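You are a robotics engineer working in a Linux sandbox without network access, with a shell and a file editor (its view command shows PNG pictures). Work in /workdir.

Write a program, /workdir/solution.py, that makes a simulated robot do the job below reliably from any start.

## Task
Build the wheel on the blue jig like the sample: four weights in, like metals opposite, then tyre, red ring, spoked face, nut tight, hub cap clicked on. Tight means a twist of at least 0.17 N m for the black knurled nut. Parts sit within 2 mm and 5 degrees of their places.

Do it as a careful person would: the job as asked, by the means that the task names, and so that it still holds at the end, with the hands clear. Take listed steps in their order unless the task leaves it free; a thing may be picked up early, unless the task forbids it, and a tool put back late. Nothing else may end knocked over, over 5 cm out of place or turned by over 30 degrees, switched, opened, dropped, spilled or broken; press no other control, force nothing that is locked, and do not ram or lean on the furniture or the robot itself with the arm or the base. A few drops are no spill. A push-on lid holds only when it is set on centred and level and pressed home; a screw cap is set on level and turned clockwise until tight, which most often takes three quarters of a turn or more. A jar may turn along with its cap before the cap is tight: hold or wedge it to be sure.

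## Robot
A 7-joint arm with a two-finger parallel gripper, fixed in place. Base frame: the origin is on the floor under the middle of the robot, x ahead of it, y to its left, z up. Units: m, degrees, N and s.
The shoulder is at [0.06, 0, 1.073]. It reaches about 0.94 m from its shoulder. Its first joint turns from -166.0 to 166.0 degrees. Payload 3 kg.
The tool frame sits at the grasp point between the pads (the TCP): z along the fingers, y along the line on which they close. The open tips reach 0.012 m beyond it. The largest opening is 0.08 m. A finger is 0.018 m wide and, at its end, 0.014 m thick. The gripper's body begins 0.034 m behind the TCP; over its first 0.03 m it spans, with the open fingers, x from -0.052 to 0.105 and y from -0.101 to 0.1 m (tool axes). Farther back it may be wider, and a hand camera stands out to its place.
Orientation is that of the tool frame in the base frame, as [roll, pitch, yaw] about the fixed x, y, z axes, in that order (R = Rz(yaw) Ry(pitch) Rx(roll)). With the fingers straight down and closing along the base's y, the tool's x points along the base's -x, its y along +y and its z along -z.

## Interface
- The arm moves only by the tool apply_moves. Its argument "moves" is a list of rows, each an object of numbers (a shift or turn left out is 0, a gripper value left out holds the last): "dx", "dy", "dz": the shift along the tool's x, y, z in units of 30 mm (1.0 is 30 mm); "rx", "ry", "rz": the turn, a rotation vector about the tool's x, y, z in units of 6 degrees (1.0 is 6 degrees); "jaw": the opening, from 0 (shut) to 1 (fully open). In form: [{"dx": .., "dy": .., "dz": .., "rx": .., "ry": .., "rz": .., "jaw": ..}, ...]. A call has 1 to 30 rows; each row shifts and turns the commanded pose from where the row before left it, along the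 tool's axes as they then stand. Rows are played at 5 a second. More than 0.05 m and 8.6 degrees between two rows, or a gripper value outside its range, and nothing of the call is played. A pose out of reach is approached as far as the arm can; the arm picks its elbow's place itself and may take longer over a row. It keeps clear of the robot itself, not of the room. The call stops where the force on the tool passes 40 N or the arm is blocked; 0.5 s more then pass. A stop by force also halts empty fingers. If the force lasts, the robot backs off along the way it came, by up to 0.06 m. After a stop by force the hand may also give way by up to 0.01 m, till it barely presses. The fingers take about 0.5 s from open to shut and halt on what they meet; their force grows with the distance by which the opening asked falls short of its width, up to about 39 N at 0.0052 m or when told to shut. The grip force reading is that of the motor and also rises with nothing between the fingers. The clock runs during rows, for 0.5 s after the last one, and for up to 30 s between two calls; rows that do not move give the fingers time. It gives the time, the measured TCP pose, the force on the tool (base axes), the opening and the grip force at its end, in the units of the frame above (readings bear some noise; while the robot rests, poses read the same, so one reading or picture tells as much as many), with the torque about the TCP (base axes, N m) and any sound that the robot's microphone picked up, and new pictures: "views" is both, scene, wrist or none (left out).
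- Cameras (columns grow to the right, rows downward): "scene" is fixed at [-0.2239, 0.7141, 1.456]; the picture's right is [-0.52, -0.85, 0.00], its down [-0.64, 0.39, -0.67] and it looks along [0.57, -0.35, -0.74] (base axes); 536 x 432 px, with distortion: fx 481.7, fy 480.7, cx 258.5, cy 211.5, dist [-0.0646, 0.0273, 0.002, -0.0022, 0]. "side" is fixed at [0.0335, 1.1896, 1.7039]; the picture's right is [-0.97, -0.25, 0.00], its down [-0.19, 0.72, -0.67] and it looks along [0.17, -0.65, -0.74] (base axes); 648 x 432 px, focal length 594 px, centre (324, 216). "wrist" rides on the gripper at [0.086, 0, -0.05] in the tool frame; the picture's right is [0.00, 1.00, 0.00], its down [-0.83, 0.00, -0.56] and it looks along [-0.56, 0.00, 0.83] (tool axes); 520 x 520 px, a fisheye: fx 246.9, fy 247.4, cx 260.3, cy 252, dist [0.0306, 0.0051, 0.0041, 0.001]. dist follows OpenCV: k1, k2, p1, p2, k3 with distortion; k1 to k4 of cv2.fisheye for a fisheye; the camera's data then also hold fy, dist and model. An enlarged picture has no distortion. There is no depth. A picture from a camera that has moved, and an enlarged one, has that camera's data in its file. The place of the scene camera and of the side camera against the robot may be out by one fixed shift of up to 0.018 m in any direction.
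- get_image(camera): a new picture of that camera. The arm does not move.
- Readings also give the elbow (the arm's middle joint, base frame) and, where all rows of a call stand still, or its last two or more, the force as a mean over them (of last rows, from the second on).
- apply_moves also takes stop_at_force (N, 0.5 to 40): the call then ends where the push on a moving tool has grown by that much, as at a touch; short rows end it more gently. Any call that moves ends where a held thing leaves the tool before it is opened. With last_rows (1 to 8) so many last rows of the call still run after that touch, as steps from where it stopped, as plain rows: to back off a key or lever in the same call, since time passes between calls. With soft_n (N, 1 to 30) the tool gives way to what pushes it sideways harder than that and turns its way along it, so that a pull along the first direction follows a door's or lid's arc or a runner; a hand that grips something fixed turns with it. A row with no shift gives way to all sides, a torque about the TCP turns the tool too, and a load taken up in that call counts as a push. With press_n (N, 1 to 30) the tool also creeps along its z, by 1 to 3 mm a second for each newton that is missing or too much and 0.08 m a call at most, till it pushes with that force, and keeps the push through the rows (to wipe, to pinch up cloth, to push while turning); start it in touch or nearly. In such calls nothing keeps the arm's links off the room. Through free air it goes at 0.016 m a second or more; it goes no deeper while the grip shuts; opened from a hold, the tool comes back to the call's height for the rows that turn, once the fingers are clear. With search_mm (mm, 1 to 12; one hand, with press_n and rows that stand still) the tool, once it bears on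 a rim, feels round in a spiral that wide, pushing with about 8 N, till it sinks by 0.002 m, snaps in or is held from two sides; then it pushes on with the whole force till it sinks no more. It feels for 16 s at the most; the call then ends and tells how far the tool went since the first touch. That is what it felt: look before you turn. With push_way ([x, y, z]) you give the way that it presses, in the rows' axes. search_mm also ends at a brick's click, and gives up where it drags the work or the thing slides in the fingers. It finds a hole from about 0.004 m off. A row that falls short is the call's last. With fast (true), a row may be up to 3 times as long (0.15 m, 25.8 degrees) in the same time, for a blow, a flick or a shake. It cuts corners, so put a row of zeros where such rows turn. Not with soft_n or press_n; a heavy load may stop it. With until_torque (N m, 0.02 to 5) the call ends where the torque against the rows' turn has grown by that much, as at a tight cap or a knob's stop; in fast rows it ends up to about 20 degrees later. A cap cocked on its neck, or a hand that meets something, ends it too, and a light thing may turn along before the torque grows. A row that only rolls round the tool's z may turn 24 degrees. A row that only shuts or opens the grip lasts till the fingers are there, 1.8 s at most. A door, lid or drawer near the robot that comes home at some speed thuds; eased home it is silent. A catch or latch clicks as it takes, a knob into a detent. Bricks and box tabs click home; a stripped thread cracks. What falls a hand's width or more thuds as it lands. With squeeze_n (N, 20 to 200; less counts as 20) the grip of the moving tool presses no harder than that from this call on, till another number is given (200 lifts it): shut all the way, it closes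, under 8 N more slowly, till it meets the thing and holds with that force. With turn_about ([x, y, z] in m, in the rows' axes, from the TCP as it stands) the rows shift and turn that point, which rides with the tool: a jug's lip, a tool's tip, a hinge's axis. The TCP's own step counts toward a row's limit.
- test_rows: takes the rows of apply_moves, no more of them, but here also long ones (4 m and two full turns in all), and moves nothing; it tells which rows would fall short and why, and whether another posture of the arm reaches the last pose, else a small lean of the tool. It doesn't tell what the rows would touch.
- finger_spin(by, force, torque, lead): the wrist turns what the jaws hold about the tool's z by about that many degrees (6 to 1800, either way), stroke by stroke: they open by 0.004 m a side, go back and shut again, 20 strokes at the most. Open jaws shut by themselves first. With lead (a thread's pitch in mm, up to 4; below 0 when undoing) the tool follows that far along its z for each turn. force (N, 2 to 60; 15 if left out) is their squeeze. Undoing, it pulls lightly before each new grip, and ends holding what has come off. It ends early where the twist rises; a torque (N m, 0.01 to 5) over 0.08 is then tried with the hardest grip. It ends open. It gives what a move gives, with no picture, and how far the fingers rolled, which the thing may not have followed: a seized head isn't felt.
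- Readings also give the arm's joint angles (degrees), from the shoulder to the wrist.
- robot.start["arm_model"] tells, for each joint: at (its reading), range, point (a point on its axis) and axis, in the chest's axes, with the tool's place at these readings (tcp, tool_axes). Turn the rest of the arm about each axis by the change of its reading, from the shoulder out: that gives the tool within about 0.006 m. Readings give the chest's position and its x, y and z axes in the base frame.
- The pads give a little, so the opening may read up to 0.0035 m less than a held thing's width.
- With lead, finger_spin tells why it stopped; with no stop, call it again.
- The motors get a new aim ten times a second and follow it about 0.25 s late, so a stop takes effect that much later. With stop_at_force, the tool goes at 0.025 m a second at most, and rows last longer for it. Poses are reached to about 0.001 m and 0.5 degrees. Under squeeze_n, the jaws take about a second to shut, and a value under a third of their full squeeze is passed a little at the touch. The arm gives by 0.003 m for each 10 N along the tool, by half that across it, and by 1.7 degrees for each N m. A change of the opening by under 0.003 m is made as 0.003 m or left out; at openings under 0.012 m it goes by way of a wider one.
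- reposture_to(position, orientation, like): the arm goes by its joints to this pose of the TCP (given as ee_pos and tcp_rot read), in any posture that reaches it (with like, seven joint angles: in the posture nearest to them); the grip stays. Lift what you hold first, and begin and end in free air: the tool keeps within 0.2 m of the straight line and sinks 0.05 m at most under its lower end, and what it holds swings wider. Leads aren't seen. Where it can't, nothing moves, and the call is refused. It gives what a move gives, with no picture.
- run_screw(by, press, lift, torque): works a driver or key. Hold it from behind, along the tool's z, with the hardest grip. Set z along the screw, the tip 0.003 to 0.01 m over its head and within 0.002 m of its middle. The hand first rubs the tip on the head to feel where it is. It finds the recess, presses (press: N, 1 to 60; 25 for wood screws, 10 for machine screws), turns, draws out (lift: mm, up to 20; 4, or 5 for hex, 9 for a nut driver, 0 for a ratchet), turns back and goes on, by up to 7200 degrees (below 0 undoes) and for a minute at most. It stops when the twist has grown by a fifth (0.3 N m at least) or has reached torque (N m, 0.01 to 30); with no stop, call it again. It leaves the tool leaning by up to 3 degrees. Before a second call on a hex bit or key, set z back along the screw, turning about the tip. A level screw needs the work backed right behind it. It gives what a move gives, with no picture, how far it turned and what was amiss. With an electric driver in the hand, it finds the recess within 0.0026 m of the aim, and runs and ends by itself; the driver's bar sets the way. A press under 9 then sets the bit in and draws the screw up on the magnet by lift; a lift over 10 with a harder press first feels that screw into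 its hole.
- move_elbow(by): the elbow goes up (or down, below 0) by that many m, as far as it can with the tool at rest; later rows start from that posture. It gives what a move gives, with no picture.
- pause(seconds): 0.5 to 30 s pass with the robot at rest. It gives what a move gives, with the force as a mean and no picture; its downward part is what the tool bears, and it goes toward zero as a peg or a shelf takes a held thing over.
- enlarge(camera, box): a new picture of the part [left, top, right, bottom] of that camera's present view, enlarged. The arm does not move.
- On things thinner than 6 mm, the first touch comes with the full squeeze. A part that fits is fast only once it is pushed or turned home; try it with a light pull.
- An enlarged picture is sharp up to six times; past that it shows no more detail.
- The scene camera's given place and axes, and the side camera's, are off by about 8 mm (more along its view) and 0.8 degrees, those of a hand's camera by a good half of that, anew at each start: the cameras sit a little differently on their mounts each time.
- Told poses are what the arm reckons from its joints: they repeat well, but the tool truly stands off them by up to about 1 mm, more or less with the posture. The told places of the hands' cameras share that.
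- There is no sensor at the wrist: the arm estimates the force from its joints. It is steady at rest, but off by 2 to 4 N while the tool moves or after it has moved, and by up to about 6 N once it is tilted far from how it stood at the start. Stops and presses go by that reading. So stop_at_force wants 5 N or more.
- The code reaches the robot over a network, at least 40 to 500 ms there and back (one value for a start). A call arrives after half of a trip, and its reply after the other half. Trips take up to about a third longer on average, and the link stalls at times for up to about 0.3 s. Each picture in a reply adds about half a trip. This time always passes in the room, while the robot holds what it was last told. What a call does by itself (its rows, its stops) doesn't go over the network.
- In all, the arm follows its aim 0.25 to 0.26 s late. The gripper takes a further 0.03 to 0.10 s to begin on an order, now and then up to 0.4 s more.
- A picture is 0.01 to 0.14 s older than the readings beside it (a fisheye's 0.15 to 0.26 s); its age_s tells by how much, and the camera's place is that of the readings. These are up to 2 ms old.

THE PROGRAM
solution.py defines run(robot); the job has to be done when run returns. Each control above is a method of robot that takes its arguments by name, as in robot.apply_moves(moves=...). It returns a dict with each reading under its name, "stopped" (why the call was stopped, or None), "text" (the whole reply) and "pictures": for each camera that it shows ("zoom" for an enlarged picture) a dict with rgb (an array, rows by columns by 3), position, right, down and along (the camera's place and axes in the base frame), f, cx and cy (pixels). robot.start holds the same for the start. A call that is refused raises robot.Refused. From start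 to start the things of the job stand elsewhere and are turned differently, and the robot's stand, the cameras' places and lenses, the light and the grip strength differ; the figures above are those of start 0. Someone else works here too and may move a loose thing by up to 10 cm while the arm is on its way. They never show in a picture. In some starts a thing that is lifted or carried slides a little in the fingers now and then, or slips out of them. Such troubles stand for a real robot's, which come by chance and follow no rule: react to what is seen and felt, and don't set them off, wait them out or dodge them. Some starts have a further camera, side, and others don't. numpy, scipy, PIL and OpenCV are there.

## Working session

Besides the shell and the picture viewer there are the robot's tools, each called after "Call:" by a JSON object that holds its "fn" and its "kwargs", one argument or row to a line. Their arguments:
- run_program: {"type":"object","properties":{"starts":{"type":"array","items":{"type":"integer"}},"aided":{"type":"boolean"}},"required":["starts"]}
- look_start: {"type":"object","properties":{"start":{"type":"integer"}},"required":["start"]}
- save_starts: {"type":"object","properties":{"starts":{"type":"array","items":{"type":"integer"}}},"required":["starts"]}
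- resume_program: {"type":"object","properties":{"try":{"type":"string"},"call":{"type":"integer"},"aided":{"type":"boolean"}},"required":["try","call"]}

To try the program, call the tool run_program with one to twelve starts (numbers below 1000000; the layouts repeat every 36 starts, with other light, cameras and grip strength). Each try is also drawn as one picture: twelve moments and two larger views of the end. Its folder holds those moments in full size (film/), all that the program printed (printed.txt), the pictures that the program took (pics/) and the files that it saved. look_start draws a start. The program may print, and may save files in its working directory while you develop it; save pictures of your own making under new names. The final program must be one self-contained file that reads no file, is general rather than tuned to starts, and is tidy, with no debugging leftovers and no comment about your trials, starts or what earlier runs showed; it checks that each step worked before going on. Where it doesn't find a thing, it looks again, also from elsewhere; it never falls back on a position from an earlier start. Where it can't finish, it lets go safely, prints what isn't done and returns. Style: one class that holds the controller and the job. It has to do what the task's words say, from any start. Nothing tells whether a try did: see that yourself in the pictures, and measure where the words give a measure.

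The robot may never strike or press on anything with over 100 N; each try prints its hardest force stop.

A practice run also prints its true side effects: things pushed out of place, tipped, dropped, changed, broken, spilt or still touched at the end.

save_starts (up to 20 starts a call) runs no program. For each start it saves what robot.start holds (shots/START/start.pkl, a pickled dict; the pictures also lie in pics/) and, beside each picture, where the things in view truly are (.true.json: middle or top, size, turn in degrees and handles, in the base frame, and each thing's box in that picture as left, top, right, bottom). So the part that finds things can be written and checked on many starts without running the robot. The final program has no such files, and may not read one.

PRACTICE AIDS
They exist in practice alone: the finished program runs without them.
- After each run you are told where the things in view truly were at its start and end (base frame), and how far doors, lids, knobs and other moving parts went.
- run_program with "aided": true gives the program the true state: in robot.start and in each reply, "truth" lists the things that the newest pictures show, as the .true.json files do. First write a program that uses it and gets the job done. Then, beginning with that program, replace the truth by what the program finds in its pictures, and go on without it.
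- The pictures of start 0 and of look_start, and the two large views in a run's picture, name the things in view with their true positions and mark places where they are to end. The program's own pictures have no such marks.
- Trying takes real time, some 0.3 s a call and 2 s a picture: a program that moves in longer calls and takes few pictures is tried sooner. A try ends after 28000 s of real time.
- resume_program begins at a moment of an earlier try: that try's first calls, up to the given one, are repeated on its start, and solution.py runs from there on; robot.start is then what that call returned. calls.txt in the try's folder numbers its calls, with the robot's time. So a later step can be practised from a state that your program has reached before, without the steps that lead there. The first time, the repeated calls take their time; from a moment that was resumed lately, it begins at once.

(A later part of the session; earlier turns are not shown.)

```bash
cd /workdir && cat src/b_vis.py src/c_map.py
```

```text
# ---------------------------------------------------------------- pictures

def view_of(picture, mount=np.zeros(6)):
    """A picture with its camera's pose, corrected by the error of the camera's mount."""
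    told = Rotation.from_matrix(np.stack([picture[k] for k in ("right", "down", "along")], 1))
    return View(picture, *nudged(Pose(np.asarray(picture["position"]), told.as_matrix()), mount))


def project(view, points):
    lens = view.picture
    q = (points - view.at) @ view.axes
    k = lens.get("dist")
    if lens.get("model") == "fisheye":
        r = np.hypot(q[..., 0], q[..., 1]) + 1e-9
        t = np.arctan2(r, q[..., 2])
        s = t * t
        xy = q[..., :2] * (t * (1 + s * (k[0] + s * (k[1] + s * (k[2] + s * k[3])))) / r)[..., None]
    else:
        xy = q[..., :2] / np.maximum(q[..., 2:], 1e-6)
        if k is not None:
            s = np.minimum((xy * xy).sum(-1, keepdims=True), 1.0)
            xy = xy * (1 + s * (k[0] + s * k[1]))
    return (lens["cx"], lens["cy"]) + xy * (lens["f"], lens.get("fy", lens["f"]))


def in_frame(view, pixels):
    height, width = view.picture["rgb"].shape[:2]
    return ((pixels > 3) & (pixels < (width - 4, height - 4))).all(-1)


def sample(image, pixels):
    """The image's values at a two-dimensional array of pixels."""
    return cv2.remap(image, np.float32(pixels), None, cv2.INTER_LINEAR)


def is_inside(shape, pose, points):
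    q = (points - pose.at) @ pose.axes / (0.1 * MM)
    rows = np.clip(np.int32(q[..., 2] + 10.5), 0, shape.solid.shape[0] - 1)
    columns = np.minimum(np.int32(np.hypot(q[..., 0], q[..., 1]) + 0.5), shape.solid.shape[1] - 1)
    return shape.solid[rows, columns]


def finger_thickness(z):
    """In mm, at z mm along the tool."""
    return np.interp(-z, (-12, 6, 24, 34), (14, 15.5, 26, 26))


def is_finger(tool, opening, points):
    x, y, z = np.moveaxis((points - tool.at) @ tool.axes / MM, -1, 0)
    depth = np.abs(y) - opening / MM / 2
    return (np.abs(x) < 10) & (z < 13) & (depth > 0.3) & (depth < finger_thickness(z) + 1)


def edges_of(shape, eye):
    """Points on a shape's edges and on its outline as seen from `eye`, and the edges' directions."""
    points, ways = [], []
    for x, y, r, z in shape.circles:
        angles = np.linspace(0, 360, int(30 + 2.5 * r), endpoint=False)
        points.append((x, y, z) + r * heading(angles))
        ways.append(heading(angles + 90))
    for r, low, high in shape.walls:
        half = np.degrees(np.arccos(min(r * MM / np.hypot(*eye[:2]), 1.0)))
        heights = np.arange(low + 0.7, high - 0.5, 1.0)[:, None]
        for angle in azimuth(eye) + np.array([-half, half]):
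            points.append(r * heading(angle) + heights * UP)
            ways.append(np.ones_like(heights) * UP)
    return np.concatenate(points) * MM, np.concatenate(ways)


def visible_edges(view, group, pose, is_screen):
    """The edges that show of a group of (shape, pose within the group), in the group's axes."""
    points, ways = [], []
    for shape, place in group:
        whole = compose(pose, place)
        on, along = edges_of(shape, (view.at - whole.at) @ whole.axes)
        points.append(place.at + on @ place.axes.T)
        ways.append(along @ place.axes.T)
    points, ways = np.concatenate(points), np.concatenate(ways)
    world = pose.at + points @ pose.axes.T
    steps = np.r_[np.arange(0.4, 6, 0.4), np.arange(6, 75, 1.0)] * MM
    sights = unit(view.at - world)
    rays = world[:, None] + sights[:, None] * steps[:, None]
    hidden = is_screen(rays) | (np.abs((sights * (ways @ pose.axes.T)).sum(1, keepdims=True)) > 0.95)
    for shape, place in group:
        hidden |= is_inside(shape, compose(pose, place), rays)
    shown = ~hidden.any(1) & in_frame(view, project(view, world))
    return points[shown], ways[shown]


def edge_pixels(view, pose, points, ways):
    """Where edge points lie in the picture, and the normals of their edges there."""
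    pixels = project(view, pose.at + points @ pose.axes.T)
    ahead = unit(project(view, pose.at + (points + 0.1 * MM * ways) @ pose.axes.T) - pixels)
    return pixels, ahead[:, ::-1] * (1, -1)


def slopes(rgb, blur):
    """The colour gradients along the columns and rows, and the strength from which one counts."""
    soft = cv2.GaussianBlur(np.float32(rgb), (0, 0), blur)
    across, down = (cv2.Sobel(soft, cv2.CV_32F, *way, scale=0.125) for way in ((1, 0), (0, 1)))
    return across, down, (1.2 + 0.022 * soft.mean(-1)) / np.sqrt(blur)


def best_shift(field, pixels, normals, reach):
    """The shift in the picture that lays the most model edges on like-directed picture edges."""
    steps = np.arange(-int(reach / 2), int(reach / 2) + 1) * 2
    shifts = np.stack(np.meshgrid(steps, steps), -1).reshape(-1, 2)
    shifts = shifts[np.hypot(*shifts.T) <= reach]
    doubled = np.stack([normals[:, 0] ** 2 - normals[:, 1] ** 2, 2 * normals.prod(1)], -1)
    scores = np.concatenate([(sample(field, block[:, None] + pixels) * doubled).sum((1, 2))
                             for block in np.array_split(shifts, len(shifts) // 4000 + 1)])
    return shifts[scores.argmax()], scores.max() / (len(pixels) + 20)


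def snap(gradients, pixels, normals, window):
    """For each edge point: how far along its normal the picture's edge lies, and how sure it is."""
    offsets = np.arange(-window - 1, window + 1.1, 0.5)
    across, down, floor = (sample(g, pixels[:, None] + normals[:, None] * offsets[:, None]) for g in gradients)
    nx, ny = normals[:, 0, None, None], normals[:, 1, None, None]
    strength = np.linalg.norm(across * nx + down * ny, axis=-1)
    askew = np.linalg.norm(across * ny - down * nx, axis=-1)
    sure = np.clip(strength ** 2 - 3 * askew ** 2, 0, None) / (strength ** 2 + floor ** 2 + 1e-6)
    before, at, after = strength[:, :-2], strength[:, 1:-1], strength[:, 2:]
    peaks = (at >= before) & (at > after)
    merit = peaks * sure[:, 1:-1] * np.exp(-0.5 * (offsets[1:-1] / window) ** 2)
    best = np.arange(len(pixels)), merit.argmax(1)
    bend = np.maximum(2 * at[best] - before[best] - after[best], 1e-6)
    fine = np.clip(0.25 * (after[best] - before[best]) / bend, -0.25, 0.25)
    return offsets[1:-1][best[1]] + fine, (peaks * sure[:, 1:-1])[best]


def fit_pose(view, group, guesses, spread, reach, is_screen):
    """Lays a group's edges on the picture. Returns its pose and the share of its edges found.

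    The search runs `reach` mm round each guess; `spread` tells how free the pose is along and
    about its own axes (mm, degrees); `is_screen` tells which points lie in something else.
    """
    rgb, spread = view.picture["rgb"], np.maximum(spread, 1e-3)
    across, down, floor = slopes(rgb, 2.0)
    field = np.stack([(across ** 2 - down ** 2).sum(-1), 2 * (across * down).sum(-1)], -1)
    field /= ((across ** 2 + down ** 2).sum(-1) + floor ** 2)[..., None]
    scale = view.picture["f"] * MM / np.linalg.norm(guesses[0].at - view.at)
    ranked = []
    for guess in guesses:
        points, ways = visible_edges(view, group, guess, is_screen)
        if len(points) >= FEW_EDGES:
            pixels, normals = edge_pixels(view, guess, points, ways)
            ranked.append((*best_shift(field, pixels, normals, reach * scale), guess, points, ways))
    gradients, found = slopes(rgb, 1.0), [(guesses[0], 0.0, 0)]
    for shift, _, guess, points, ways in sorted(ranked, key=lambda entry: -entry[1])[:3 + len(guesses) // 30]:
        step = np.zeros(6)
        for window in (0, 6, 5, 4, 3, 2, 2, 1.5):
            pose = nudged(guess, step)
            if window in (6, 3):
                points, ways = visible_edges(view, group, pose, is_screen)
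                if len(points) < FEW_EDGES:
                    break
            pixels, normals = edge_pixels(view, pose, points, ways)
            offsets, sure = snap(gradients, pixels, normals, window) if window else (normals @ shift, 1.0)
            moved = [edge_pixels(view, nudged(guess, step + d), points, ways)[0] for d in 0.01 * np.eye(6)]
            jacobian = 100 * ((moved - pixels) * normals).sum(-1).T * spread
            change = np.zeros(6)
            for _ in range(6):
                misses = (offsets - jacobian @ change) / (0.4 * window or np.inf)
                weighted = jacobian.T * sure / (1 + misses ** 2) ** 2 * 100 / len(points)
                change = np.linalg.solve(weighted @ jacobian + np.eye(6), weighted @ offsets - step / spread)
            step = step + change * spread
        else:
            found.append((nudged(guess, step), float((sure * (np.abs(offsets) < 1.2)).mean()), len(points)))
    return max(found, key=lambda entry: entry[1] * np.sqrt(entry[2]))[:2]


def fit_twice(looks, shape, guesses, reach):
    """The pose of a part that a look from the side and one from above agree on, or None."""
    poses, planes, top = [], [], upright(shape.height * UP)
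    for view, is_screen in looks:
        pose, quality = fit_pose(view, [(shape, HERE)], poses or guesses, (3, 3, 2, 3, 3, 0), reach, is_screen)
        if quality < 0.35:
            return None
        poses.append(pose)
        sight = unit(compose(pose, top).at - view.at)
        planes.append(np.eye(3) - np.outer(sight, sight))
    feet = np.concatenate([plane @ compose(pose, top).at for plane, pose in zip(planes, poses)])
    point, misses, *_ = np.linalg.lstsq(np.concatenate(planes), feet, rcond=None)
    return compose(Pose(point, poses[0].axes), inverse(top)) if misses.sum() < (1.5 * MM) ** 2 else None


def fit_fallen(looks, shape, spot):
    """The pose of a part that lies in any way with its middle near a spot, or None."""
    view, is_screen = looks[0]
    guesses = [centred(shape, spot + rise * UP, axes)
               for rise in np.arange(0, 0.45 * shape.radius, 8 * MM) for axes in every_way(shape)]
    for _ in range(2):
        guesses = variations(shape, fit_pose(view, [(shape, HERE)], guesses, (3, 3, 2, 3, 3, 0), 12, is_screen)[0])
    return fit_twice(looks, shape, guesses, 12)


def changed_spot(befores, afters, foot, size):
    """Where on the wheel a thing of some size has appeared between two sets of views, and how clearly."""
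    steps, hub = np.arange(-44, 45, 2), foot + 0.03 * UP
    grid = foot + MM * np.stack(np.meshgrid(steps, steps, steps + 42), -1).reshape(len(steps), -1, 3)
    score = (apart(grid, foot) < 45 * MM) & (grid[..., 2] < foot[2] + 85 * MM - 0.6 * apart(grid, foot))
    for before, after in zip(befores, afters):
        old, new = (np.log(cv2.GaussianBlur(np.float32(view.picture["rgb"]), (0, 0), 1) + 15) for view in (before, after))
        old = np.roll(old, np.int32(np.round(project(after, hub) - project(before, hub))), (1, 0))
        old += np.median(new - old, (0, 1))
        change = np.maximum(new - cv2.dilate(old, np.ones((5, 5))), cv2.erode(old, np.ones((5, 5))) - new).max(-1)
        blur = 0.8 * size * after.picture["f"] / np.linalg.norm(hub - after.at)
        score = score * sample(cv2.GaussianBlur(np.float32(ramp(change, 0.05, 0.15)), (0, 0), blur), project(after, grid))
    return grid[np.unravel_index(score.argmax(), score.shape)], float(np.sqrt(score.max()))


def fit_mount(sightings):
    """The camera's mount error that makes sightings (told view, pose seen) of one upright thing agree."""
    def misses(x):
        thing, rows = upright(x[6:9] * MM, x[9]), [x[:6] / (4, 4, 10, 1, 1, 1), [(x[8] - FOOT / MM) / 0.5]]
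        for view, pose in sightings:
            camera = Pose(view.at, view.axes)
            seen = compose(nudged(camera, x[:6]), compose(inverse(camera), pose))
            twist = turn_between(thing.axes, seen.axes)
            twist[2] = (twist[2] + 45) % 90 - 45
            rows += [(compose(seen, TOP_OF_BARREL).at - compose(thing, TOP_OF_BARREL).at) / (0.3 * MM), twist / 0.15]
        return np.concatenate(rows)

    first = sightings[0][1]
    x = least_squares(misses, np.r_[np.zeros(6), first.at / MM, azimuth(first.axes[:, 0])], loss="soft_l1")
    return x.x[:6], upright(x.x[6:9] * MM, x.x[9]), float(np.abs(x.fun[7:]).max())


def settled(view, shape, pose):
    """A fitted pose set level, and slid along the line of sight onto the bench if it is that near."""
    place = resting_place(shape, pose)
    if abs(place[2] - BENCH) < 2.2 * MM:
        sight = place + min(shape.height, 2 * shape.radius) * UP - view.at
        place = place + sight / sight[2] * (BENCH - place[2])
    return levelled(shape, pose, place)


# ---------------------------------------------------------------- the bench from above

WOOD, DARK, GREY, RED, GOLD, DULL, SEEN = range(7)
LEVELS = np.array([9, 16, 24, 34, 46, 60, 80, 110, 160]) * MM
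MAP_CELL = 3 * MM

# How each part looks from above: heights to look at, and bands (inner and outer radius, colour).
LOOKS = {
    "tyre": ((36,), [(28, 41, DARK), (0, 22, DULL), (54, 62, WOOD)]),
    "ring": ((8,), [(22.5, 27.5, RED), (0, 16, DULL), (33, 38, WOOD)]),
    "face": ((9,), [(20, 24, GREY), (6, 9, GREY), (30, 35, WOOD)]),
    "nut": ((10,), [(5, 11, DARK), (17, 21, WOOD)]),
    "cap": ((11,), [(0, 8.5, GOLD), (16, 20, WOOD)]),
    "brass": ((27, 9), [(0, 4, GOLD), (15, 19, WOOD)]),
    "steel": ((27, 9), [(0, 4, GREY), (15, 19, WOOD)]),
    "sample": ((50,), [(25.5, 28.5, RED), (33, 42, DARK)]),
}


def tints(rgb, blur, usable=True):
    """How red, blue and light each pixel is, on a log scale that is balanced on the bench's wood."""
    logs = np.log(cv2.GaussianBlur(np.float32(rgb), (0, 0), blur) + 4)
    red, blue, light = logs[..., 0] - logs[..., 1], logs[..., 2] - logs[..., 1], logs[..., 1]
    brown = usable & (red > 0.15) & (blue < -0.15)
    if brown.sum() < 2000:
        return red, blue, light - 4.5
    return red - np.median(red[brown]) + 0.28, blue - np.median(blue[brown]) - 0.33, light - np.median(light[brown])


def woodness(red, blue):
    return np.float32(ramp(np.abs(red - 0.27), 0.22, 0.15) * ramp(np.abs(blue + 0.33), 0.28, 0.2))


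def shine_of(view, metal):
    """For each pixel: how far it looks like an upward face of that metal. Upright faces mirror the bench."""
    red, blue, light = tints(view.picture["rgb"], 1.5)
    if metal == "brass":
        return np.float32(ramp(blue, -0.45, -0.65) * ramp(red, 0.55, 0.45))
    return np.float32(ramp(blue, -0.24, -0.12) * ramp(blue, 0.4, 0.25) * ramp(red, 0.22, 0.14) * ramp(light, -1.2, -0.8))


def lying_blob(view, shine, place, reach):
    """The pose of a lying weight within `reach` mm that best fills a shining patch on the wood, and how well."""
    centre, shine = place + 9 * MM * UP, shine[::4, ::4]
    pixel, scale = project(view, centre) / 4, view.picture["f"] * MM / 4 / np.linalg.norm(centre - view.at)
    rows, columns = np.indices(shine.shape)
    half, fits = int(19 * scale), []
    for spin in range(0, 180, 5):
        normals = np.array([turn(angle * heading(spin)) @ UP for angle in range(-90, 91, 6)])
        sight = unit(view.at - centre)
        bright = normals[(normals @ sight > 0) & (2 * normals @ sight * normals[:, 2] > sight[2] - 0.2)]
        corners = np.concatenate([place + 6 * MM * (UP + bright) + end * MM * heading(spin) for end in (-12.5, 12.5)])
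        outline = cv2.convexHull(np.float32(project(view, corners) / 4 - pixel + half))
        inside = cv2.fillConvexPoly(np.zeros((2 * half + 1,) * 2, np.float32), np.int32(outline * 16), 1, shift=4)
        band = cv2.dilate(inside, np.ones((int(3 * scale) * 2 + 1,) * 2)) - inside
        scores = cv2.filter2D(shine, -1, inside / inside.sum() - 1.5 * band / band.sum())
        scores[np.hypot(columns - pixel[0], rows - pixel[1]) > reach * scale] = -1
        fits.append((float(scores.max()), spin, *np.unravel_index(scores.argmax(), scores.shape)))
    fill, spin, row, column = max(fits)
    ray = view.axes @ np.array([4 * column - view.picture["cx"], 4 * row - view.picture["cy"], view.picture["f"]])
    place = view.at + ray / ray[2] * (centre - view.at)[2] - 9 * MM * UP
    surround = place + (heading(np.arange(0, 360, 6)) * (20, 12, 0)) @ turn(spin * UP).T * MM
    on_wood = sample(woodness(*tints(view.picture["rgb"], 1.5)[:2]), project(view, surround)[None]).mean()
    return compose(upright(place, spin), resting(WEIGHT, 90)), ramp(fill, 0.3, 0.6) * ramp(on_wood, 0.25, 0.45)


def fit_loose(view, key, place, reach, is_screen):
    """The pose of a loose part within `reach` mm of a place, and how well it fits the picture."""
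    group = [(KINDS[key].shape, HERE)]
    guesses = [upright(place), upright(place + 4 * MM * UP)]
    pose, quality = fit_pose(view, group, guesses, (10, 10, 3, 1, 1, 0), reach, is_screen)
    if KINDS[key].shape is not WEIGHT:
        return pose, quality
    shine = shine_of(view, key)
    top = project(view, pose.at + WEIGHT.height * UP + 3 * MM * heading(np.arange(0, 360, 15)))[None]
    # In the lamp's glare either metal looks white.
    glare = ramp(sample(view.picture["rgb"], top)[..., 1].mean(), 190, 215)
    quality *= max(ramp(sample(shine, top).mean(), 0.2, 0.6), glare)
    if quality > 0.6:
        return pose, quality
    guess, fill = lying_blob(view, shine, place, reach + 8)
    lying, edges = fit_pose(view, group, [guess], (0.3, 1, 2, 3, 0.3, 0), 1, is_screen)
    return max((pose, quality), (lying, fill * (0.3 + 0.6 * edges)), key=lambda fit: fit[1])


def colour_classes(view):
    """For each pixel of a wrist picture: how far it is wood, dark, grey, red, gold, dull and usable."""
    rows, columns = np.indices(view.picture["rgb"].shape[:2])
    usable = (rows < 322) & (np.hypot(rows - view.picture["cy"], columns - view.picture["cx"]) < 250)
    red, blue, light = tints(view.picture["rgb"], 0.6, usable)
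    neutral = ramp(blue, -0.17, -0.08) * ramp(red, 0.2, 0.1) * ramp(blue, 0.35, 0.2)
    wood = woodness(red, blue)
    dark = ramp(light, -0.3, -0.55) * ramp(blue, -0.26, -0.14)
    gold = ramp(blue - 0.25 * light, -0.55, -0.7) * ramp(red, 0.45, 0.35)
    hole = ramp(cv2.morphologyEx(light, cv2.MORPH_BLACKHAT, np.ones((19, 19))), 0.5, 0.7)
    classes = wood * (1 - hole), dark, neutral * ramp(light, -0.45, -0.2), ramp(red, 0.6, 0.85), gold
    dull = np.maximum(wood, ramp(light, -0.3, -0.55))
    return np.float32(np.stack([*classes, dull, np.ones_like(dull)], -1) * usable[..., None])


def grid_under(views, cell, margin):
    places = np.array([view.at[:2] for view in views])
    xs, ys = (np.arange(low - margin, high + margin, cell) for low, high in zip(places.min(0), places.max(0)))
    return np.stack(np.meshgrid(xs, ys, [BENCH]), -1)[:, :, 0]


def mosaic(views, colours, grid, height, sharpness):
    """The colour classes on a level plane, steep and near views counting the most."""
    total = np.zeros(grid.shape[:2] + (SEEN + 1,), np.float32)
    for view, classes in zip(views, colours):
        near = np.ix_(np.abs(grid[:, 0, 1] - view.at[1]) < 0.3, np.abs(grid[0, :, 0] - view.at[0]) < 0.3)
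        points = grid[near] + height * UP
        steep = unit(view.at - points)[..., 2:]
        total[near] += sample(classes, project(view, points)) * steep ** sharpness
    return total / (total[..., SEEN:] + 0.01 * 0.7 ** sharpness)


def candidates(views, kinds):
    """For each kind of part: (score, place) of the spots that look like it, the best first."""
    colours, cell, found = [colour_classes(view) for view in views], 1.25, {}
    grid = grid_under(views, cell * MM, 0.2)
    for kind in kinds:
        heights, bands = LOOKS[kind]
        best = 0.0
        for height in heights:
            plane, score = mosaic(views, colours, grid, height * MM, 10), 1.0 if height == heights[0] else 0.85
            for inner, outer, colour in bands:
                radii = np.hypot(*np.indices((2 * int(outer / cell) + 1,) * 2) - int(outer / cell)) * cell
                band = np.float32((radii >= inner) & (radii <= outer))
                share = cv2.filter2D(plane[..., colour], -1, band / band.sum())
                score = score * (ramp(share, 0.15, 0.75) if colour == WOOD else share)
            best = np.maximum(best, cv2.GaussianBlur(np.float32(score), (0, 0), 1.0))
        peaks = (best > 0.12) & (best == cv2.dilate(best, np.ones((29, 29))))
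        found[kind] = sorted(zip(best[peaks], grid[peaks]), key=lambda entry: -entry[0])
    return found


def bench_map(views, known):
    """Where the bench is, and how high things on it may stand: what no view sees wood through.

    Known things, given by their undersides and radii, are left out, but not what they stand on.
    """
    colours = [colour_classes(view) for view in views]
    grid = grid_under(views, MAP_CELL, 0.25)
    ground = mosaic(views, colours, grid, 0.0, 6)
    wood = cv2.morphologyEx(np.uint8(ground[..., WOOD] > 0.6), cv2.MORPH_OPEN, np.ones((5, 5)))
    labels = cv2.connectedComponents(wood)[1]
    largest = np.uint8(labels == 1 + np.bincount(labels.ravel(), minlength=2)[1:].argmax())
    bench = np.zeros_like(wood)
    if largest.any():
        cv2.fillConvexPoly(bench, cv2.convexHull(cv2.findNonZero(largest)), 1)
    bench = cv2.erode(bench & (ground[..., SEEN] > 0.9), np.ones((5, 5))) > 0
    standing = bench & (mosaic(views, colours, grid, LEVELS[0], 10)[..., WOOD] < 0.45)
    for place, radius in known:
        standing &= apart(grid, place) > radius
    heights = np.float32(standing * LEVELS[1])
    for level, above in zip(LEVELS[1:], LEVELS[2:]):
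        standing &= mosaic(views, colours, grid, level, 2)[..., WOOD] < 0.15
        heights[standing] = above
    for place, _ in known:
        heights[apart(grid, place) < 7 * MM] = LEVELS[1] * (place[2] > BENCH + 2 * MM)
    # Thin, shiny rims hardly show, so what stands high is taken to be a little wider.
    skyline = cv2.dilate(np.minimum(heights, 0.08), np.ones((11, 11)))
    return SimpleNamespace(grid=grid, heights=heights, skyline=skyline, rims=np.minimum(skyline, 0.046),
                           room=room_round(heights > 0), elbow_room=room_round((heights > 0) | ~bench))
```

```bash
cd /workdir && cat src/z_dev.py src/z_verb.py src/z_run.py; cat off.py; cat t50.py
```

```text
import functools, pickle, traceback, time
np.set_printoptions(precision=1, suppress=True, linewidth=200)
LOG = open('log.txt', 'w'); FITS = []; CUR = []
def log(*a):
    print(*a, file=LOG, flush=True)
_fit = fit_pose
def fit_pose(view, group, guesses, spread, reach, is_screen):
    pose, q = _fit(view, group, guesses, spread, reach, is_screen)
    b = CUR[0]; n = len(FITS); FITS.append(0)
    p, w = visible_edges(view, group, pose, is_screen)
    im = view.picture['rgb'][..., ::-1].copy()
    if len(p):
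        px, nn = edge_pixels(view, pose, p, w); o, s = snap(slopes(view.picture['rgb'], 1.0), px, nn, 1.5)
        for u, oo, ss in zip(px, o, s):
            cv2.circle(im, tuple(np.int32(u * 16)), 16, (0, 255, 0) if ss > 0.4 and abs(oo) < 1.2 else (255, 0, 255), -1, cv2.LINE_AA, 4)
    cv2.imwrite(f'f{n:03d}.jpg', im, [cv2.IMWRITE_JPEG_QUALITY, 85])
    d = compose(inverse(guesses[0]), pose)
    log(f'      fit {n} q={q:.2f} n={len(p)} d', d.at / MM, turn_between(np.eye(3), d.axes))
    pic = dict(view.picture, rgb=cv2.imencode('.png', view.picture['rgb'])[1])
    pickle.dump(dict(pic=pic, cam=tuple(view[1:]), group=[(s.height, tuple(p)) for s, p in group], guesses=[tuple(g) for g in guesses], spread=spread, reach=reach,
                     tool=tuple(b.tool), opening=b.reading['grip_width'], pose=tuple(pose), q=q), open(f'f{n:03d}.pkl', 'wb'))
    return pose, q
def brief(x):
    if isinstance(x, SimpleNamespace) and hasattr(x, 'key'): return x.key
    if isinstance(x, SimpleNamespace) and hasattr(x, 'grip'):
        a = compose(x.start, x.grip.pose); g = compose(x.goal, x.grip.pose)
        return f'cost {x.cost:.0f} w {x.grip.width:.0f} held {x.grip.held:.1f} lean {yaw_and_lean(a.axes)[1]:.0f}>{yaw_and_lean(g.axes)[1]:.0f} roll {np.degrees(a.axes[2,1]):.0f} sw {swing(a):.0f}>{swing(g):.0f} tilt {tilt(x.start):.0f}>{tilt(x.goal):.0f}'
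    if isinstance(x, Pose): return f'{x.at / MM} t{tilt(x):.0f}' if x.at.ndim == 1 else ""
    if isinstance(x, tuple): return ' '.join(brief(v) for v in x)
    if isinstance(x, (float, np.floating)): return f'{x:.4g}'
    if isinstance(x, (list, np.ndarray)): return ''
    return str(x)[:40]
def wrap(name, pre):
    f = getattr(WheelBuilder, name)
    @functools.wraps(f)
    def g(self, *a, **k):
        if pre: log(f"{self.reading['clock']:.0f}s c{self.robot.n} > {name}", brief(a))
        r = f(self, *a, **k)
        if not pre or r is not None: log(f'   {name}', '' if pre else brief(a), '->', brief(r))
        return r
    setattr(WheelBuilder, name, g)
for n in 'fit_part move_away put_down screw_down search press'.split():
    if hasattr(WheelBuilder, n): wrap(n, True)
for n in 'plan sight'.split(): wrap(n, False)
TW = []
_tw = WheelBuilder.twist
def tw(self, *a): r = _tw(self, *a); TW.append(round(r * 100)); return r
WheelBuilder.twist = tw
_sd = WheelBuilder.screw_down
def sd(self, *a):
    try: return _sd(self, *a)
    finally: log('twists', *TW[-15:], 'n', len(TW))
WheelBuilder.screw_down = sd
NAMES = dict(brass='brass wheel', steel='steel wheel', tyre='crawler tyre', ring='bead ring', face='spoked', nut='knurled', cap='hub cap')
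def truth(self, part, near):
    ts = [t for t in self.robot.truth.values() if NAMES[part.key] in t['name']]
    if not ts: return ''
    t = min(ts, key=lambda t: np.linalg.norm(np.array(t['centre']) - near))
    return f"TRUE {(np.array(t['centre']) - self.wheel.at) / MM} t{t['tilt']} err {(near - np.array(t['centre'])) / MM}"
_cs = changed_spot
def changed_spot(b, a, foot, size):
    r = _cs(b, a, foot, size); log('   changed', (r[0] - foot) / MM, round(r[1], 2))
    pickle.dump(([tuple(v) for v in b], [tuple(v) for v in a], foot, size), open(f'ch{len(FITS):03d}.pkl', 'wb')); return r
_fd = WheelBuilder.find
def fd(self, part):
    if part.pose: return _fd(self, part)
    try: return _fd(self, part)
    finally:
        if part.pose:
            m = middle(part.kind.shape, part.pose)
            log('FOUND', part.key, self.miss(part), f't{tilt(part.pose):.1f}', f'f{len(FITS) - 1}', truth(self, part, m))
        else: log('LOST', part.key, truth(self, part, self.wheel.at))
WheelBuilder.find = fd
_in = WheelBuilder.is_in
def ii(self, part):
    r = _in(self, part); m = (self.held_pose.at - self.on_wheel(part, part.kind.release)) / MM
    if not r or np.abs(m).max() > 1.5: log('   is_in', r, m, round(tilt(self.held_pose), 1))
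    return r
WheelBuilder.is_in = ii
_ls = WheelBuilder.longest_stroke
def ls(self, nut):
    s = _ls(self, nut); log('stroke', len(s), 'lean', round(yaw_and_lean(s[0].axes)[1]), 'swings', round(swing(s[0])), round(swing(s[-1]))); return s
WheelBuilder.longest_stroke = ls
_sv = WheelBuilder.survey
def sv(self):
    _sv(self); log('wheel', self.wheel.at / MM, round(apart(self.wheel.at, SHOULDER), 3), round(azimuth(self.wheel.axes[:, 0])))
    pickle.dump(dict(bench=vars(self.bench), wheel=tuple(self.wheel), parts=[p.pose and tuple(p.pose) for p in self.parts]), open('survey.pkl', 'wb'))
WheelBuilder.survey = sv
_cg = WheelBuilder.check_grip
def cg(self):
    g = self.grip; r = _cg(self); d = compose(g, inverse(self.grip))
    if np.linalg.norm(d.at) > 1.8 * MM or tilt(d) > 3 or not r: log('   GRIP moved', r, d.at / MM, round(tilt(d), 1), f'f{len(FITS) - 1}')
    return r
WheelBuilder.check_grip = cg
class Spy:
    def __init__(s, r): s.r = r; s.n = 0; s.truth = {}; s.start = r.start; s.Refused = r.Refused
    def __getattr__(s, name):
        def call(**k):
            s.n += 1; r = INJECT(s, name, k) or getattr(s.r, name)(**k)
            if r.get('truth') and r.get('pictures'):
                seen = {t['name'] for t in r['truth']}
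                s.truth = {**{a: t for a, t in s.truth.items() if t['name'] not in seen}, **{(t['name'], i): t for i, t in enumerate(r['truth'])}}
            if name != 'enlarge':
                heard = [l for l in r['text'].split('\n') if l.startswith(('heard', 'search', 'felt'))]
                opts = {a: b for a, b in k.items() if a in ('press_n', 'until_torque') or a == 'stop_at_force' and b > 7}
                if r['stopped'] or heard or opts or VERBOSE or max(np.abs(r['ft_force'])) > 8:
                    log(f"      c{s.n} {opts} at", np.array(r['ee_pos']) / MM, 'F', r['ft_force'], 'T', r['torque'], 'w', r['grip_width'], r['grip_force'], (r['stopped'] or '')[:110], heard or '', r['tcp_rot'] if VERBOSE or 'until_torque' in opts else '', r.get('heard', ''))
            return r
        return call
VERBOSE = False
INJECT = lambda *a: None
_print = print
def print(*a, **k):
    _print(*a, **k)
    if 'file' not in k: log('PRINT', *a)
def run(robot):
    b = WheelBuilder(Spy(robot)); CUR.append(b)
    try: b.build()
    except Exception: traceback.print_exc(file=LOG); print(traceback.format_exc()[-400:])
    log('mount', b.mount, 'wheel', b.wheel and b.wheel.at / MM, 'cpu', time.process_time()); LOG.flush()

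def INJECT(s, name, k):
    r = getattr(s.r, name)(**k)
    if name != 'enlarge':
        t = r['text']; tool = Pose(np.array(r['ee_pos']), Rotation.from_euler("xyz", r["tcp_rot"], degrees=True).as_matrix())
        log('V', s.n, len(k.get('moves', [])), r['ee_pos'], r['tcp_rot'], f'sw {swing(tool):.0f}', r['joint_angles'] if 'joint_angles' in r else r['joint angles'], [l for l in t.split('\n') if not l.startswith(('clock', 'ee_pos', 'tcp_rot', 'ft_f', 'mean', 'torque', 'grip', 'joint', 'elbow', 'chest'))])
    return r
_tv = WheelBuilder.travel
def tv(self, goal, *a, **k):
    log('GOAL', goal.at, yaw_and_lean(goal.axes), swing(goal)); return _tv(self, goal, *a, **k)
WheelBuilder.travel = tv


def run(robot):
    WheelBuilder(robot).build()
import glob, pickle, sys
exec(''.join(open('src/'+f+'.py').read() for f in ('a_geo','b_vis','c_map','d_plan','e_job')))
from mont import mont
np.set_printoptions(precision=1, suppress=True, linewidth=200)
def loadf(f):
    d=pickle.load(open(f,'rb')); pic=dict(d['pic'],rgb=cv2.imdecode(d['pic']['rgb'],1)); v=View(pic,*d['cam'])
    tool=Pose(*d['tool']); return d,v,(lambda p: is_finger(tool,d['opening'],p))
def sightings(run):
    out=[]
    for i in range(5):
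        try: d,v,scr=loadf(f'runs/{run}/f{i:03d}.pkl')
        except FileNotFoundError: break
        if d['q']>0.5 and abs(d['group'][0][0]-BARREL.height)<1e-6: out.append((v,Pose(*d['pose'])))
    return out
def errs_of(run):
    errs=[]
    for l in open(f'runs/{run}/log.txt'):
        if l.startswith('FOUND') and 'err' in l:
            e=np.array([float(x) for x in l.split('err [')[1].split(']')[0].split()])
            if np.abs(e).max()<5: errs.append(e)
    return np.array(errs)
def load(run):
    d=pickle.load(open(f'runs/{run}/survey.pkl','rb')); b=WheelBuilder(SimpleNamespace(start=pickle.load(open('shots/0/start.pkl','rb'))))
    b.bench=SimpleNamespace(**d['bench']); b.wheel=Pose(*d['wheel'])
    for p,q in zip(b.parts,d['parts']): p.pose=q and Pose(*q)
    return b
def picture(b):
    h=b.bench.heights; im=np.zeros(h.shape+(3,),np.uint8)+60
    cols={16:(0,200,0),24:(0,200,200),34:(0,140,255),46:(0,0,255),60:(200,0,200),80:(255,0,0),110:(255,200,0),160:(255,255,255)}
    for k,c in cols.items(): im[np.abs(h/MM-k)<0.5]=c
    im[(b.bench.elbow_room==0)&(h==0)]=20
    im=cv2.resize(im,None,fx=3,fy=3,interpolation=cv2.INTER_NEAREST); o=b.bench.grid[0,0,:2]
    for x,y,r,t in b.posts()[:-1]: cv2.circle(im,tuple(np.int32((np.array([x,y])-o)/MM)),int(r/MM),(255,255,255),1)
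    cv2.circle(im,tuple(np.int32((SHOULDER[:2]-o)/MM)),890,(150,150,150),1)
    c=np.int32((b.wheel.at[:2]-o)/MM); im=cv2.copyMakeBorder(im,600,600,600,600,0)
    return im[c[1]+600-300:c[1]+600+300,c[0]+600-450:c[0]+600+250][::-1].copy()
def show(x):
    if not x: return 'None'
    a = compose(x.start, x.grip.pose); g = compose(x.goal, x.grip.pose)
    return f'cost {x.cost:.0f} (grip {x.grip.cost:.0f}) w {x.grip.width:.0f} lean {yaw_and_lean(a.axes)[1]:.0f}>{yaw_and_lean(g.axes)[1]:.0f} sw {swing(a):.0f}>{swing(g):.0f} tilt {tilt(x.start):.0f}>{tilt(x.goal):.0f} to {x.goal.at[:2]/MM}'
exec(open('off.py').read())
ims=[]
for n in (33,37,38):
    d,v,s=loadf(f'runs/049_start1075/f{n:03d}.pkl'); pose=Pose(*d['pose'])
    top = project(v, pose.at + WEIGHT.height * UP + 3 * MM * heading(np.arange(0, 360, 15)))[None]
    print(n,sample(v.picture['rgb'],top).mean((0,1)),[round(float(sample(t,top).mean()),2) for t in tints(v.picture['rgb'],1.5)])
    ims.append(v.picture['rgb'][...,::-1].copy())
mont(ims,'tmp/m.png',3,400)
```

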